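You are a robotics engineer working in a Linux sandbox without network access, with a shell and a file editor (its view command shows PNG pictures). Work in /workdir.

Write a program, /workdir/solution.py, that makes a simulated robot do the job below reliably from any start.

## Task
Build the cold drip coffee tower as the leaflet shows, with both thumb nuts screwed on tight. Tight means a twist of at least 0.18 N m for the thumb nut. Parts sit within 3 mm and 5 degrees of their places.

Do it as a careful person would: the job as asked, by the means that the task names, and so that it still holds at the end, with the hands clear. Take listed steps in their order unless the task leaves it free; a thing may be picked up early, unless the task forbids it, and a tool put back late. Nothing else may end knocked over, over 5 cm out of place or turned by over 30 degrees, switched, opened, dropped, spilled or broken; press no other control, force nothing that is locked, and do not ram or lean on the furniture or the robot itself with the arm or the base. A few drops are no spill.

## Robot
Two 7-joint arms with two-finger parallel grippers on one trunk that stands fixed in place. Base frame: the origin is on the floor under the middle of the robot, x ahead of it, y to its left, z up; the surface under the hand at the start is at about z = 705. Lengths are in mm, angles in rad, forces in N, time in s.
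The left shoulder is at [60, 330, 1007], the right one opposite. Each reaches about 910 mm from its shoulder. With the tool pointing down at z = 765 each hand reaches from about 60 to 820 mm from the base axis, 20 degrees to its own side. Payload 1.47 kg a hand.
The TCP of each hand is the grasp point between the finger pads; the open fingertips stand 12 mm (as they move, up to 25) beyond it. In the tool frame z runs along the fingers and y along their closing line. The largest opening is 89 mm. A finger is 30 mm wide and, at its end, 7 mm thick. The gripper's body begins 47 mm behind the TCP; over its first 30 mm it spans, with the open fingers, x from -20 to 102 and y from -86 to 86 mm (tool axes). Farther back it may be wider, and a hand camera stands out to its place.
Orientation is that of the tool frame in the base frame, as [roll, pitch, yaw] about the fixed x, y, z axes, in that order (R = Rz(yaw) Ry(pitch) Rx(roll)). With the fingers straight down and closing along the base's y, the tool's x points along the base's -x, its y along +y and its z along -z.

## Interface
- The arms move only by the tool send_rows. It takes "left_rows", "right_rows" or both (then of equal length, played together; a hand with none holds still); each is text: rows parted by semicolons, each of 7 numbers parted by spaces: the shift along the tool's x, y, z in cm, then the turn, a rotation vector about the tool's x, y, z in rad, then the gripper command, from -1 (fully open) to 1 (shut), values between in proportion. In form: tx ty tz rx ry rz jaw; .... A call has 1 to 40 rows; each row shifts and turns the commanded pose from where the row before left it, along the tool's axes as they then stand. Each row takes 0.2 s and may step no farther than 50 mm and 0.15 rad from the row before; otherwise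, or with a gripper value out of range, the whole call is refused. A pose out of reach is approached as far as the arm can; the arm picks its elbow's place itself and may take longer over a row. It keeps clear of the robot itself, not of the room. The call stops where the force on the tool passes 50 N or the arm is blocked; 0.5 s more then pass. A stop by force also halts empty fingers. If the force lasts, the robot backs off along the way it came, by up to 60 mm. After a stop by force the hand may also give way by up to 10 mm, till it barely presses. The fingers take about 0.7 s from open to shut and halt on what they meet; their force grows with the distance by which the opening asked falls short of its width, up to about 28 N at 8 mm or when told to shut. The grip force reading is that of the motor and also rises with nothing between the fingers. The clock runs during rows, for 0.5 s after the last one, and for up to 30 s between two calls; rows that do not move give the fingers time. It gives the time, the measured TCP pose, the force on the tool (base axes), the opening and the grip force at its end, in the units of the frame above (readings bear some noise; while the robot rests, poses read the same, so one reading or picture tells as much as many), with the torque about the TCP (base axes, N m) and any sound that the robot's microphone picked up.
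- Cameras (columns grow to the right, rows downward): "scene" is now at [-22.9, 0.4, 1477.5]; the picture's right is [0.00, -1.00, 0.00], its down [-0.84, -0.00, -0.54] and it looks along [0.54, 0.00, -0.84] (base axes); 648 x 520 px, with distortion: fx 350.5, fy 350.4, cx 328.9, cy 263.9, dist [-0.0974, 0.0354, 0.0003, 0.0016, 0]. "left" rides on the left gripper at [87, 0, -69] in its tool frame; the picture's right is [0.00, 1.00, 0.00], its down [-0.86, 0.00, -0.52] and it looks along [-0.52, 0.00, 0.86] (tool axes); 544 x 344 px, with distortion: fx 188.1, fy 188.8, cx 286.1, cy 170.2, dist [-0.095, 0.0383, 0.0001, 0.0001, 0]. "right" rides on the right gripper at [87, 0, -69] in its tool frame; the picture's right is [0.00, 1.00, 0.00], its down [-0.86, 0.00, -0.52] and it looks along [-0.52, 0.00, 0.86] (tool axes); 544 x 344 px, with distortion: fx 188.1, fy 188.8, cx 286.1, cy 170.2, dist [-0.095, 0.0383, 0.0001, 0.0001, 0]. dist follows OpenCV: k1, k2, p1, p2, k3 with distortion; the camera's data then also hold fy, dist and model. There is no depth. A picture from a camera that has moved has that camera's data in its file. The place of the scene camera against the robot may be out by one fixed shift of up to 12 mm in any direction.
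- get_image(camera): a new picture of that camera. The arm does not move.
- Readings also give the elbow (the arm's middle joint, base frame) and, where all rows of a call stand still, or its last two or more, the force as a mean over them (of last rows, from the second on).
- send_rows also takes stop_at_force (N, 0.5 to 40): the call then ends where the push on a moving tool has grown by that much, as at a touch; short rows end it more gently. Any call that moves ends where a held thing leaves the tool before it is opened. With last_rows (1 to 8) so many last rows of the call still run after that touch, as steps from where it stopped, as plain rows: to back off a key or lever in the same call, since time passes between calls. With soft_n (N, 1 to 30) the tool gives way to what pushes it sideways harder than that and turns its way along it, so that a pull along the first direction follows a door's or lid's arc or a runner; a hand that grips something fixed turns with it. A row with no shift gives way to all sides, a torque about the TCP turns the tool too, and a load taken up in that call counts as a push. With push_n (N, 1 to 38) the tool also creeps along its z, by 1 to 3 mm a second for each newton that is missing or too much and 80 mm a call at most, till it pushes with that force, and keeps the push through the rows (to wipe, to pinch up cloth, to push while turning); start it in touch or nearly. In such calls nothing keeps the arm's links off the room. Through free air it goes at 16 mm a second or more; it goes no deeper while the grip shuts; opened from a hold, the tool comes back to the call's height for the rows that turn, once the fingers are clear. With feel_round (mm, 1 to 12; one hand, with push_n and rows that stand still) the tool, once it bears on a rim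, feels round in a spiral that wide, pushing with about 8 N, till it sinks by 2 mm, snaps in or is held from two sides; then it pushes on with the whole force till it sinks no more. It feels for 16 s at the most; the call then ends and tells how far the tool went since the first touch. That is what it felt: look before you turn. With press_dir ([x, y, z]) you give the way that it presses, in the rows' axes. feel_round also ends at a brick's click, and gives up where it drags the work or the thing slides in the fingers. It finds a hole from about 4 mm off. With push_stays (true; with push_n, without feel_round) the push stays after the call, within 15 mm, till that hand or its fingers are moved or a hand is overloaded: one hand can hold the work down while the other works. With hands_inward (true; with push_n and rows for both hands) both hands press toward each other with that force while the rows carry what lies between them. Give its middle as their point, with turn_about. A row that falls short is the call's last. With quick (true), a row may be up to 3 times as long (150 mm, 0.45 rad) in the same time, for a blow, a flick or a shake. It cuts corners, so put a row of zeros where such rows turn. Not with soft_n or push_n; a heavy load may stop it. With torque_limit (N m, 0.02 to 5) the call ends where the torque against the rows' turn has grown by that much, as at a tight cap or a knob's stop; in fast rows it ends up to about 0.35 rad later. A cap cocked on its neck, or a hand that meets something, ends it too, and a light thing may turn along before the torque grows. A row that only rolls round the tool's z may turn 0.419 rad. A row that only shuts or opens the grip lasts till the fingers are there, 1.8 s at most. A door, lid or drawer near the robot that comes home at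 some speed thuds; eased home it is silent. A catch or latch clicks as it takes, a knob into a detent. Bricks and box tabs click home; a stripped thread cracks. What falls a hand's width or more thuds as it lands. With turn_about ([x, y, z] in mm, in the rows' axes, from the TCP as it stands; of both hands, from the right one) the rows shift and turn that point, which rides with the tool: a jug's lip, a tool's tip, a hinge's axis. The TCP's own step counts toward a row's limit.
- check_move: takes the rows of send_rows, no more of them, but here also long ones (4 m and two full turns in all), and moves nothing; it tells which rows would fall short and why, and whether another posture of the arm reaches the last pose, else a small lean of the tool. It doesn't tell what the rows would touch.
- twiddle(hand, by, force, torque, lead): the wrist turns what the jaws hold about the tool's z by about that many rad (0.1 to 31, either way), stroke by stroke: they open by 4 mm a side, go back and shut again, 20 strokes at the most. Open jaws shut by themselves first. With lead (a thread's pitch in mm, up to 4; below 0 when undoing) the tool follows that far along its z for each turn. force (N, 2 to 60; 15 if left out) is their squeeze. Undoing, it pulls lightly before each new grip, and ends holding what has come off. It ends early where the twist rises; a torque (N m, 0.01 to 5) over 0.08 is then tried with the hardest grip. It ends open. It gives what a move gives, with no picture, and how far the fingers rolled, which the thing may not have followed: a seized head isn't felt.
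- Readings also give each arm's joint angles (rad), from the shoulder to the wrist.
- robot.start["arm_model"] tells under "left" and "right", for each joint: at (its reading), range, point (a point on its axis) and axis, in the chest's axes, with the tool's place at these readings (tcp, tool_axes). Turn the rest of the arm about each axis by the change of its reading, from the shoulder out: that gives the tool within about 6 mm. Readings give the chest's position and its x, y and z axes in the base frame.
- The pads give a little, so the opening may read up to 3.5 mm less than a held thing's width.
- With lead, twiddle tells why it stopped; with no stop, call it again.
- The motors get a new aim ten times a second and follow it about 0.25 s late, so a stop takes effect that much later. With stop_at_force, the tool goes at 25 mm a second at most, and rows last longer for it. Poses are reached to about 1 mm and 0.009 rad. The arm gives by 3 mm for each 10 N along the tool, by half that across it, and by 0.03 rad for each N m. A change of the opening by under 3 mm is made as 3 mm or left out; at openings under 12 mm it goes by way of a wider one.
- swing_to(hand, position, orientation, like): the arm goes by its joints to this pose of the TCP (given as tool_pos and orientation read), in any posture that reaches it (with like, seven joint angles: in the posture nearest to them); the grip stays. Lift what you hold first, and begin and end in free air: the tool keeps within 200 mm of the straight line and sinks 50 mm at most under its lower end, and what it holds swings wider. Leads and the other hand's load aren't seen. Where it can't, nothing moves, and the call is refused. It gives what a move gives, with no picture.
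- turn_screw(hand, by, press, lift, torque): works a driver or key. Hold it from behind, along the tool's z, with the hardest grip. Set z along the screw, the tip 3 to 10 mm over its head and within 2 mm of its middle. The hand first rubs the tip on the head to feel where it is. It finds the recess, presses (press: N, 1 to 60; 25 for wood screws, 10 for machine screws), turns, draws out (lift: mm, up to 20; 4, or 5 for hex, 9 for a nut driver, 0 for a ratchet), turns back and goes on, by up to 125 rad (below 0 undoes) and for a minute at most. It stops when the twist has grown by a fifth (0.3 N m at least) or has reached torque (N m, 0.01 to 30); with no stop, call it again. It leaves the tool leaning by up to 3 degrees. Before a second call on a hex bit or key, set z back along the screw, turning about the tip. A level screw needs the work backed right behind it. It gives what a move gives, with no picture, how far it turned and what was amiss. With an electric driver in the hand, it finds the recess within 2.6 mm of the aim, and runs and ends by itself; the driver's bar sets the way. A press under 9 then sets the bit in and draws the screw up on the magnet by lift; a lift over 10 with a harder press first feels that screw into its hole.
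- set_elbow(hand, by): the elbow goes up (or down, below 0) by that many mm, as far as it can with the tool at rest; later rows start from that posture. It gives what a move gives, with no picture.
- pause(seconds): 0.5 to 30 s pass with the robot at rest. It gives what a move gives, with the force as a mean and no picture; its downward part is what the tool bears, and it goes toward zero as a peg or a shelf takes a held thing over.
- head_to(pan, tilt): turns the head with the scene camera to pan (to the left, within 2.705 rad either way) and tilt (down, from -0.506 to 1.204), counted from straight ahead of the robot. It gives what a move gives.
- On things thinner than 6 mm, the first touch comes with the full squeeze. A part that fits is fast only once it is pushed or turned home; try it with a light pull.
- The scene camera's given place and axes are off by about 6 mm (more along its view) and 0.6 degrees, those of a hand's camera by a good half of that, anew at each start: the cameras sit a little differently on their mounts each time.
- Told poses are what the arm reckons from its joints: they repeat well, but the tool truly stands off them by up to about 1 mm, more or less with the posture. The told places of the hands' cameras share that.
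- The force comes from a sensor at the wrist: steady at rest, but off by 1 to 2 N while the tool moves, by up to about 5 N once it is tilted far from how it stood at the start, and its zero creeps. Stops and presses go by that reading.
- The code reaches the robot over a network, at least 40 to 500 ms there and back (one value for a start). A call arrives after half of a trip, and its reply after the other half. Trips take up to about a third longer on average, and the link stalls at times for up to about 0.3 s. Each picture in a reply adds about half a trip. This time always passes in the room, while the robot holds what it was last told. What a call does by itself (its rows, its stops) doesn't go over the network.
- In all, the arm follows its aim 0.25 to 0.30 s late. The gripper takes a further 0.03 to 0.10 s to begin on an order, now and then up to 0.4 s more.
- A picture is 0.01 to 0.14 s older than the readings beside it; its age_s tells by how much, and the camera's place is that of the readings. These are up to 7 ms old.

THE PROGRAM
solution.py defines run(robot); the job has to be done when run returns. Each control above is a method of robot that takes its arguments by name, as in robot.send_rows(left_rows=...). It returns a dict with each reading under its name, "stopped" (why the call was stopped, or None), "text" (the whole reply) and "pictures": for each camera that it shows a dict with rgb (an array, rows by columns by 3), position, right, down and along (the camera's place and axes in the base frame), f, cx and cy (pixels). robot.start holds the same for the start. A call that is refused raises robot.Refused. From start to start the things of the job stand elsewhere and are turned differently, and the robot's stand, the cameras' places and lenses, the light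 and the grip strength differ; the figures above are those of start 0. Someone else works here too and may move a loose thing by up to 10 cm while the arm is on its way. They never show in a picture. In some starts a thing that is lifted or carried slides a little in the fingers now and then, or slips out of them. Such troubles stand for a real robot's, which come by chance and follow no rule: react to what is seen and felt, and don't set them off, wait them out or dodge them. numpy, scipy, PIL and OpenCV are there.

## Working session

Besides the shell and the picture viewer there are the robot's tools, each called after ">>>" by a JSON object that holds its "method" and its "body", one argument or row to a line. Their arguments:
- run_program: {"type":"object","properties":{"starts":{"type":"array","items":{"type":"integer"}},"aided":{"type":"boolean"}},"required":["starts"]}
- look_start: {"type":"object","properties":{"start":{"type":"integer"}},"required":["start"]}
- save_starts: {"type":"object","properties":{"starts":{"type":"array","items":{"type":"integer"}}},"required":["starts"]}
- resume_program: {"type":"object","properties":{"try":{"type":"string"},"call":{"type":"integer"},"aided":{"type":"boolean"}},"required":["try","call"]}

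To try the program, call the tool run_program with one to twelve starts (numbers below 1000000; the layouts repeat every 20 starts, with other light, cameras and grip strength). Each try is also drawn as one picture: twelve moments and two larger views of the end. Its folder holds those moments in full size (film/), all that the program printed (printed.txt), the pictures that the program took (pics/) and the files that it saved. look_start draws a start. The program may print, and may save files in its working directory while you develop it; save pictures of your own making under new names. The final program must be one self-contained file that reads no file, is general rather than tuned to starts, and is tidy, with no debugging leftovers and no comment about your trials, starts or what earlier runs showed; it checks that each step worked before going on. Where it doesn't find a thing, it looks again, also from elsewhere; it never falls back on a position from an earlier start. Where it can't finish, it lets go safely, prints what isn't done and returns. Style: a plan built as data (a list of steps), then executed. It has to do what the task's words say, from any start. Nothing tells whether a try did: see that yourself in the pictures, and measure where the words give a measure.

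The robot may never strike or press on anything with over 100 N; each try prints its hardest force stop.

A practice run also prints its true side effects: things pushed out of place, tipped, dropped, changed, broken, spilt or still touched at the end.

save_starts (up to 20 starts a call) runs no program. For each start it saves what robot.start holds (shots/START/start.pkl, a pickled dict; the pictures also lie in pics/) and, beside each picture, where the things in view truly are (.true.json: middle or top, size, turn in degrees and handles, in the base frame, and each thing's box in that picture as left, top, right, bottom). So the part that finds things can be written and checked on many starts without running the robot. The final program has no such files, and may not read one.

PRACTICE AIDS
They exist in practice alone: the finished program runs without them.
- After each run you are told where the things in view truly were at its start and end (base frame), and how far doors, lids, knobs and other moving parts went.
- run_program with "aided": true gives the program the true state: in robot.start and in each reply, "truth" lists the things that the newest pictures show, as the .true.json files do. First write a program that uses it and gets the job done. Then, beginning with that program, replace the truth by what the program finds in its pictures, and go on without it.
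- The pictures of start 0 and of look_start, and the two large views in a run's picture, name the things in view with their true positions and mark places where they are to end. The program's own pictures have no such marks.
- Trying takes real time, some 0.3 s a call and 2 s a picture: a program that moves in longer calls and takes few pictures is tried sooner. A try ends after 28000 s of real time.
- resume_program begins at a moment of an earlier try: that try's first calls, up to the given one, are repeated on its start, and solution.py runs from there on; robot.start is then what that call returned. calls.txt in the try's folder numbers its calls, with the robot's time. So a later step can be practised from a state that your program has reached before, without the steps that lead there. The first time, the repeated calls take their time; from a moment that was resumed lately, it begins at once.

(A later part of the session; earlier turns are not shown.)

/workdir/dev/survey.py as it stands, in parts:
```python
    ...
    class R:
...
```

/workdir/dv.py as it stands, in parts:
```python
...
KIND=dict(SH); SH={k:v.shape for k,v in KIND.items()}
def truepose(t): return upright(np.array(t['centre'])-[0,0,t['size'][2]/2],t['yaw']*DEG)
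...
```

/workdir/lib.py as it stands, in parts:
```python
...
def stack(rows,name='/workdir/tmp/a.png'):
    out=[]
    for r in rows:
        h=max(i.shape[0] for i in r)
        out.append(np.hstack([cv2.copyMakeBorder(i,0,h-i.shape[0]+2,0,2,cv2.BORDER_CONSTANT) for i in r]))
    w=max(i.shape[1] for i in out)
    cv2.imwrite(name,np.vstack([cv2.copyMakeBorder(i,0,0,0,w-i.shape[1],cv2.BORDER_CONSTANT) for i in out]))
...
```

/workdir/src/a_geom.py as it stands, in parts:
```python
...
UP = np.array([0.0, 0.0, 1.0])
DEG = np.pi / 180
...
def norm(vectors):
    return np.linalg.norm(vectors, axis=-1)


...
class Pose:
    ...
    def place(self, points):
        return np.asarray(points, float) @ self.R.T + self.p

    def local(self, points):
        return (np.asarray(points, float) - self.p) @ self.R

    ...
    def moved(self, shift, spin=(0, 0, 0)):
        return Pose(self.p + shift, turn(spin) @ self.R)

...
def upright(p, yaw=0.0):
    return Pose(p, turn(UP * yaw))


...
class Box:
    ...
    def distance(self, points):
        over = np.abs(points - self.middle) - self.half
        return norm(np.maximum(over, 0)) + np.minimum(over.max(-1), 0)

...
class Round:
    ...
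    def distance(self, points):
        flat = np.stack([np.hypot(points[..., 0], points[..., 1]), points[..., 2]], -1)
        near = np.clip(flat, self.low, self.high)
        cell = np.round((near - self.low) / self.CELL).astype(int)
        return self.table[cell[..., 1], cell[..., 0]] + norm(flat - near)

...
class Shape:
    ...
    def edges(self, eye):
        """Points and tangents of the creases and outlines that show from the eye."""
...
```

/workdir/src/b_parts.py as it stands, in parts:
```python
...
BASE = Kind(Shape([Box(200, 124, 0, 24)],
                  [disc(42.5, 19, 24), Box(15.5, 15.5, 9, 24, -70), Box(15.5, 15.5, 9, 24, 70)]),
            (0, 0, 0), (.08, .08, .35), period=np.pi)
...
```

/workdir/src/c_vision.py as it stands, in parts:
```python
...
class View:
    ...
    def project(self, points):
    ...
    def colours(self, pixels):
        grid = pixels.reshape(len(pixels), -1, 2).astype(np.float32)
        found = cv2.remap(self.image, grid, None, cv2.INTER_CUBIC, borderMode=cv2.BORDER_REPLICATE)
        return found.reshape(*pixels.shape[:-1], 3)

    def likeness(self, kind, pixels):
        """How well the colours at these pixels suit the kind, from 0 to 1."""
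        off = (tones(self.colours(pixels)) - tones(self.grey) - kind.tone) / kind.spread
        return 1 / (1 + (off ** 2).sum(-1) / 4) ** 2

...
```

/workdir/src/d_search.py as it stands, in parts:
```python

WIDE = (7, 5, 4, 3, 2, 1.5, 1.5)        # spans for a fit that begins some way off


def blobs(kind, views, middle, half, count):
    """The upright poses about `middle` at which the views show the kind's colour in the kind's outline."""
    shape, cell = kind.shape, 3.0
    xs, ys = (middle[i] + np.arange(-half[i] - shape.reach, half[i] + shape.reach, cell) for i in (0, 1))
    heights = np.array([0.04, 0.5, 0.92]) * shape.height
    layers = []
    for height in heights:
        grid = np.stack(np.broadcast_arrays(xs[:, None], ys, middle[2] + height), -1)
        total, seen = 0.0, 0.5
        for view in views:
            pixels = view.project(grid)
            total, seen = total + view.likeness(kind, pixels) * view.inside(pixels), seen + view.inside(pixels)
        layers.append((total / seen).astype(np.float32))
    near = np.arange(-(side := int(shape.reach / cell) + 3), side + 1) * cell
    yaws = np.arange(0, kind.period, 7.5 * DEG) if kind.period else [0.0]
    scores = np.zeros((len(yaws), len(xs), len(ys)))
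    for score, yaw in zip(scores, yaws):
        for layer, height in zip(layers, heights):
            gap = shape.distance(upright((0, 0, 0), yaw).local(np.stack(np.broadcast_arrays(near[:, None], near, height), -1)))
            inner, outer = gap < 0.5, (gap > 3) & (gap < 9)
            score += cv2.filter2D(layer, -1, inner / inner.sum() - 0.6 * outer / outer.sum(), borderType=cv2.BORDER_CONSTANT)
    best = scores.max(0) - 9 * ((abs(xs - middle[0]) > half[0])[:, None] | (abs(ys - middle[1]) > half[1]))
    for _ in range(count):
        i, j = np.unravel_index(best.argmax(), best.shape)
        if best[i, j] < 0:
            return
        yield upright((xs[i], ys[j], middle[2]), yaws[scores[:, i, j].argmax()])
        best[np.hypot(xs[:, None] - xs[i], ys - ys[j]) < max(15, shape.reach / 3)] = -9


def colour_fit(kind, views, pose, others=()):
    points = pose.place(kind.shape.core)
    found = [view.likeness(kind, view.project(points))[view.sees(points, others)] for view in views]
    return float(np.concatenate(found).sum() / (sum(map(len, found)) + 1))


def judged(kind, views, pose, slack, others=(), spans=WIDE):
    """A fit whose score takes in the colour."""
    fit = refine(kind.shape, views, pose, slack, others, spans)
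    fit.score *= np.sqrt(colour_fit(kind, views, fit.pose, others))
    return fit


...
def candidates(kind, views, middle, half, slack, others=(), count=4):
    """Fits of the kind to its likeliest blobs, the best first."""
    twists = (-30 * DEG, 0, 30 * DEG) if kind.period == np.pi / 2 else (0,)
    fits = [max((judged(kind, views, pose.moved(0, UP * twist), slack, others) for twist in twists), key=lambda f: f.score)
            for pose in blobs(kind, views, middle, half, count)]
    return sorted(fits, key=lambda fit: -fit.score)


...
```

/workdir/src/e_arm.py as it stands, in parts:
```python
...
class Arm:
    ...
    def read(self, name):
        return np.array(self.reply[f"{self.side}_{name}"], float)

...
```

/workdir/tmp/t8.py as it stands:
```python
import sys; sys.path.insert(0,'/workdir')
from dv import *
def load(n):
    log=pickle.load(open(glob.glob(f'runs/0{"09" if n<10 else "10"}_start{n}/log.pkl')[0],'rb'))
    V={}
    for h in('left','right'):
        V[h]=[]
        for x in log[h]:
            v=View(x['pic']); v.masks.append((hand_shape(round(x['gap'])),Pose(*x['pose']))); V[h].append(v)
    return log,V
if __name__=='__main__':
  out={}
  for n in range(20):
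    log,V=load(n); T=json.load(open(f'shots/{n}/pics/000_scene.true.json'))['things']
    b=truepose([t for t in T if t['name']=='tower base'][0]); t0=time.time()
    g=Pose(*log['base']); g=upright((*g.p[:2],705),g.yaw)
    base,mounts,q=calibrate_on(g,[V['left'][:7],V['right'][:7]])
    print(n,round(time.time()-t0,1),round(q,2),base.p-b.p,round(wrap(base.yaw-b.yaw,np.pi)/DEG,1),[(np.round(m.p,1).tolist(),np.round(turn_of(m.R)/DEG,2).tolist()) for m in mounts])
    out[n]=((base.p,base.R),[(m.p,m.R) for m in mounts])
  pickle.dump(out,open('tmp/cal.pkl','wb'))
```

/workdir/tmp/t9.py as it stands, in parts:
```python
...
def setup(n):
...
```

View /workdir/tmp/a.png

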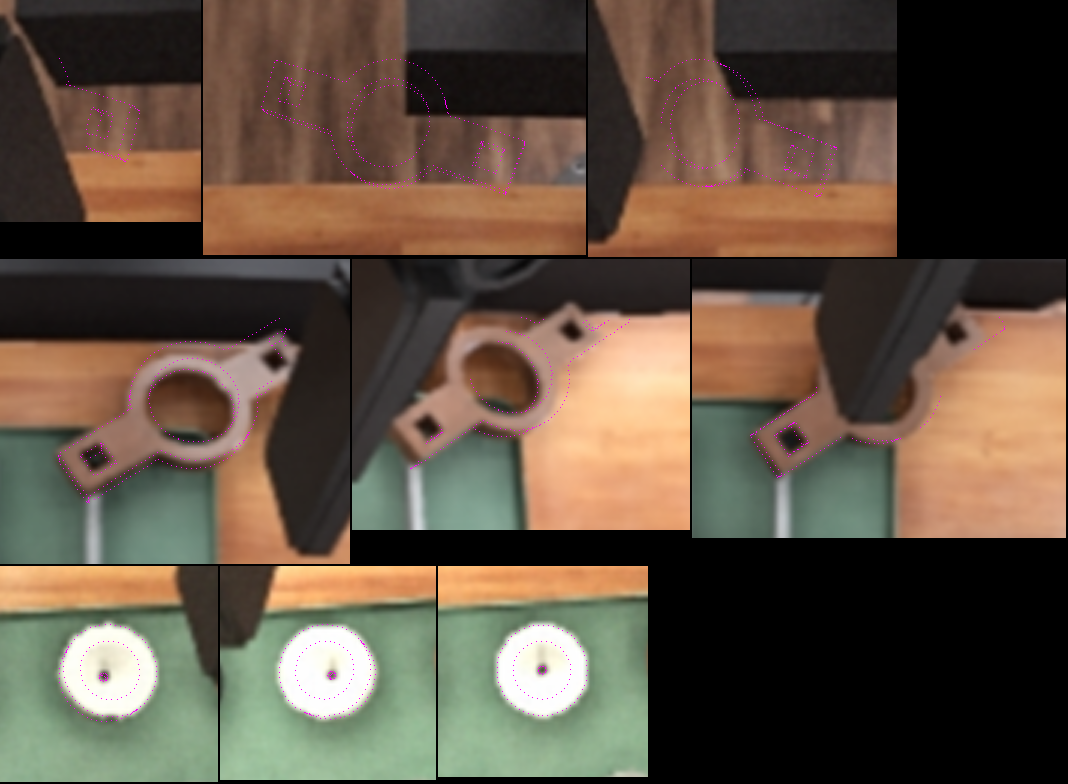

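```bash
cd /workdir; python3 - <<'E'
s=open('src/d_search.py').read()
i=s.index('def blobs'); j=s.index('def colour_fit')
s=s[:i]+'''def plan_maps(kind, views, grid):
    """The views laid onto a level grid: where they show the kind's colour, and edges (as doubled directions)."""
    total, seen = 0.0, 0.5
    for view in views:
        pixels = view.project(grid)
        flat = cv2.GaussianBlur(view.colours(pixels), (0, 0), 0.5)
        slope = cv2.Sobel(flat, -1, 0, 1) + 1j * cv2.Sobel(flat, -1, 1, 0)
        doubled = (slope ** 2).sum(-1)
        doubled /= abs(doubled) + 45.0 ** 2
        inside = view.inside(pixels)[..., None]
        total = total + np.stack([view.likeness(kind, pixels), doubled.real, doubled.imag], -1) * inside
        seen = seen + inside
    return (total / seen).astype(np.float32)


def blobs(kind, views, middle, half, count, cell=2.0):
    """The upright poses about `middle` at which the views show the kind's colour and its level edges."""
    shape = kind.shape
    points, tangents = shape.edges(UP * 2000)
    points, tangents = points[abs(tangents[:, 2]) < 0.1], tangents[abs(tangents[:, 2]) < 0.1]
    heights, counts = np.unique(points[:, 2].round(1), return_counts=True)
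    side = int(np.hypot(*points[:, :2].T).max() / cell) + 3
    near = np.arange(-side, side + 1) * cell
    xs, ys = (middle[i] + np.arange(-half[i] - near[-1], half[i] + near[-1], cell) for i in (0, 1))
    yaws = np.arange(0, kind.period, 5 * DEG if side > 20 else 15 * DEG) if kind.period else [0.0]
    colour, edge = np.zeros((2, len(yaws), len(xs), len(ys)), np.float32)
    for height in heights[np.argsort(-counts)[:3]]:
        maps = plan_maps(kind, views, np.stack(np.broadcast_arrays(xs[:, None], ys, middle[2] + height), -1))
        level = abs(points[:, 2] - height) < 0.1
        for index, yaw in enumerate(yaws):
            turned = upright((0, 0, 0), yaw)
            section = np.stack(np.broadcast_arrays(near[:, None], near, height - 1), -1)
            solid = shape.distance(turned.local(section)) < 0
            colour[index] += cv2.filter2D(maps[..., 0], -1, solid / max(solid.sum(), 1))
            across = -((tangents[level] @ turned.R.T) @ [1, 1j, 0]) ** 2
            outline = np.zeros(solid.shape, complex)
            np.add.at(outline, tuple(np.round(turned.place(points[level])[:, :2] / cell).astype(int).T + side), across)
            edge[index] += cv2.filter2D(maps[..., 1], -1, outline.real) + cv2.filter2D(maps[..., 2], -1, outline.imag)
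    scores = np.maximum(edge, 0) * np.maximum(colour, 0)
    best = scores.max(0) * ((abs(xs - middle[0]) < half[0])[:, None] & (abs(ys - middle[1]) < half[1]))
    for _ in range(count):
        i, j = np.unravel_index(best.argmax(), best.shape)
        if best[i, j] > 0:
            yield upright((xs[i], ys[j], middle[2]), yaws[scores[:, i, j].argmax()])
        best[np.hypot(xs[:, None] - xs[i], ys - ys[j]) < 15] = 0


'''+s[j:]
s=s.replace("WIDE = (7, 5, 4, 3, 2, 1.5, 1.5) ","WIDE = (4, 3, 2, 1.5, 1.5)       ")
s=s.replace('''    twists = (-30 * DEG, 0, 30 * DEG) if kind.period == np.pi / 2 else (0,)
    fits = [max((judged(kind, views, pose.moved(0, UP * twist), slack, others) for twist in twists), key=lambda f: f.score)
            for pose in blobs(kind, views, middle, half, count)]
''','''    fits = [judged(kind, views, pose, slack, others) for pose in blobs(kind, views, middle, half, count)]
''')
open('src/d_search.py','w').write(s)
E
cat > tmp/t14.py <<'E'
import sys; sys.path.insert(0,'/workdir'); sys.path.insert(0,'/workdir/tmp')
from dv import *
from t9 import setup
res={}
for n in map(int,sys.argv[1:]):
    base,V,T=setup(n); t0=time.time()
    for name,kind in KIND.items():
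        if kind is BASE: continue
        tr=[truepose(t) for t in T if t['name']==name]
        side=1 if tr[0].p[1]>base.p[1] else -1
        views=V['left' if side>0 else 'right'][7:]
        z=base.p[2]+(12 if 'shelf' in name else 4)
        B=list(blobs(kind,views,(450,base.p[1]+side*290,z),(280,260),8))
        r=[[i for i,P in enumerate(B) if norm((P.p-t.p)[:2])<7] for t in tr]
        res.setdefault(name,[]).append(max(x[0] if x else 9 for x in r))
    print(n,round(time.time()-t0,1),end='; ')
print()
for k,v in res.items(): print(f'{k:13s}',v)
E
python3 tmp/t14.py 0 1 2 3 4 5 6 7 8 9 > tmp/o1.txt & python3 tmp/t14.py 10 11 12 13 14 15 16 17 18 19 > tmp/o2.txt; wait; cat tmp/o1.txt tmp/o2.txt
```

```text
0 4.2; 1 4.2; 2 4.3; 3 4.3; 4 4.2; 5 4.3; 6 4.3; 7 4.4; 8 4.5; 9 4.7; 
long post     [1, 1, 1, 1, 1, 1, 1, 1, 1, 1]
short post    [1, 1, 1, 1, 1, 1, 2, 1, 1, 1]
drip jug      [0, 0, 0, 0, 0, 0, 0, 0, 0, 0]
jug funnel    [0, 0, 0, 0, 0, 0, 0, 0, 0, 0]
cup shelf     [0, 0, 0, 0, 0, 0, 0, 0, 0, 1]
grounds cup   [0, 0, 0, 0, 0, 0, 0, 0, 0, 0]
sieve disc    [0, 0, 0, 0, 0, 0, 0, 0, 0, 0]
cup lid       [0, 0, 0, 0, 0, 0, 0, 0, 0, 0]
flask shelf   [0, 0, 0, 0, 0, 0, 0, 0, 0, 0]
water flask   [0, 0, 0, 0, 0, 0, 0, 0, 0, 0]
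valve needle  [0, 0, 0, 0, 0, 0, 0, 0, 0, 0]
flask lid     [0, 0, 0, 0, 0, 0, 0, 0, 0, 0]
thumb nut     [0, 1, 0, 0, 1, 1, 1, 1, 1, 1]
10 4.2; 11 4.2; 12 4.4; 13 4.3; 14 4.2; 15 4.3; 16 4.3; 17 4.4; 18 4.4; 19 4.6; 
long post     [1, 1, 1, 1, 1, 1, 1, 1, 1, 1]
short post    [1, 1, 1, 1, 1, 1, 1, 1, 2, 1]
drip jug      [0, 0, 0, 0, 0, 0, 0, 0, 0, 0]
jug funnel    [0, 0, 0, 0, 0, 0, 0, 0, 0, 0]
cup shelf     [0, 0, 0, 0, 0, 0, 0, 0, 0, 0]
grounds cup   [0, 0, 0, 0, 0, 0, 0, 0, 0, 0]
sieve disc    [0, 0, 0, 0, 0, 0, 0, 0, 0, 0]
cup lid       [0, 0, 0, 0, 0, 0, 0, 0, 0, 0]
flask shelf   [0, 0, 0, 0, 0, 0, 0, 0, 0, 0]
water flask   [0, 0, 0, 0, 0, 0, 0, 0, 0, 0]
valve needle  [0, 0, 0, 0, 0, 0, 0, 0, 0, 0]
flask lid     [0, 0, 0, 0, 0, 0, 0, 0, 0, 0]
thumb nut     [1, 1, 0, 1, 1, 0, 1, 1, 0, 0]
```

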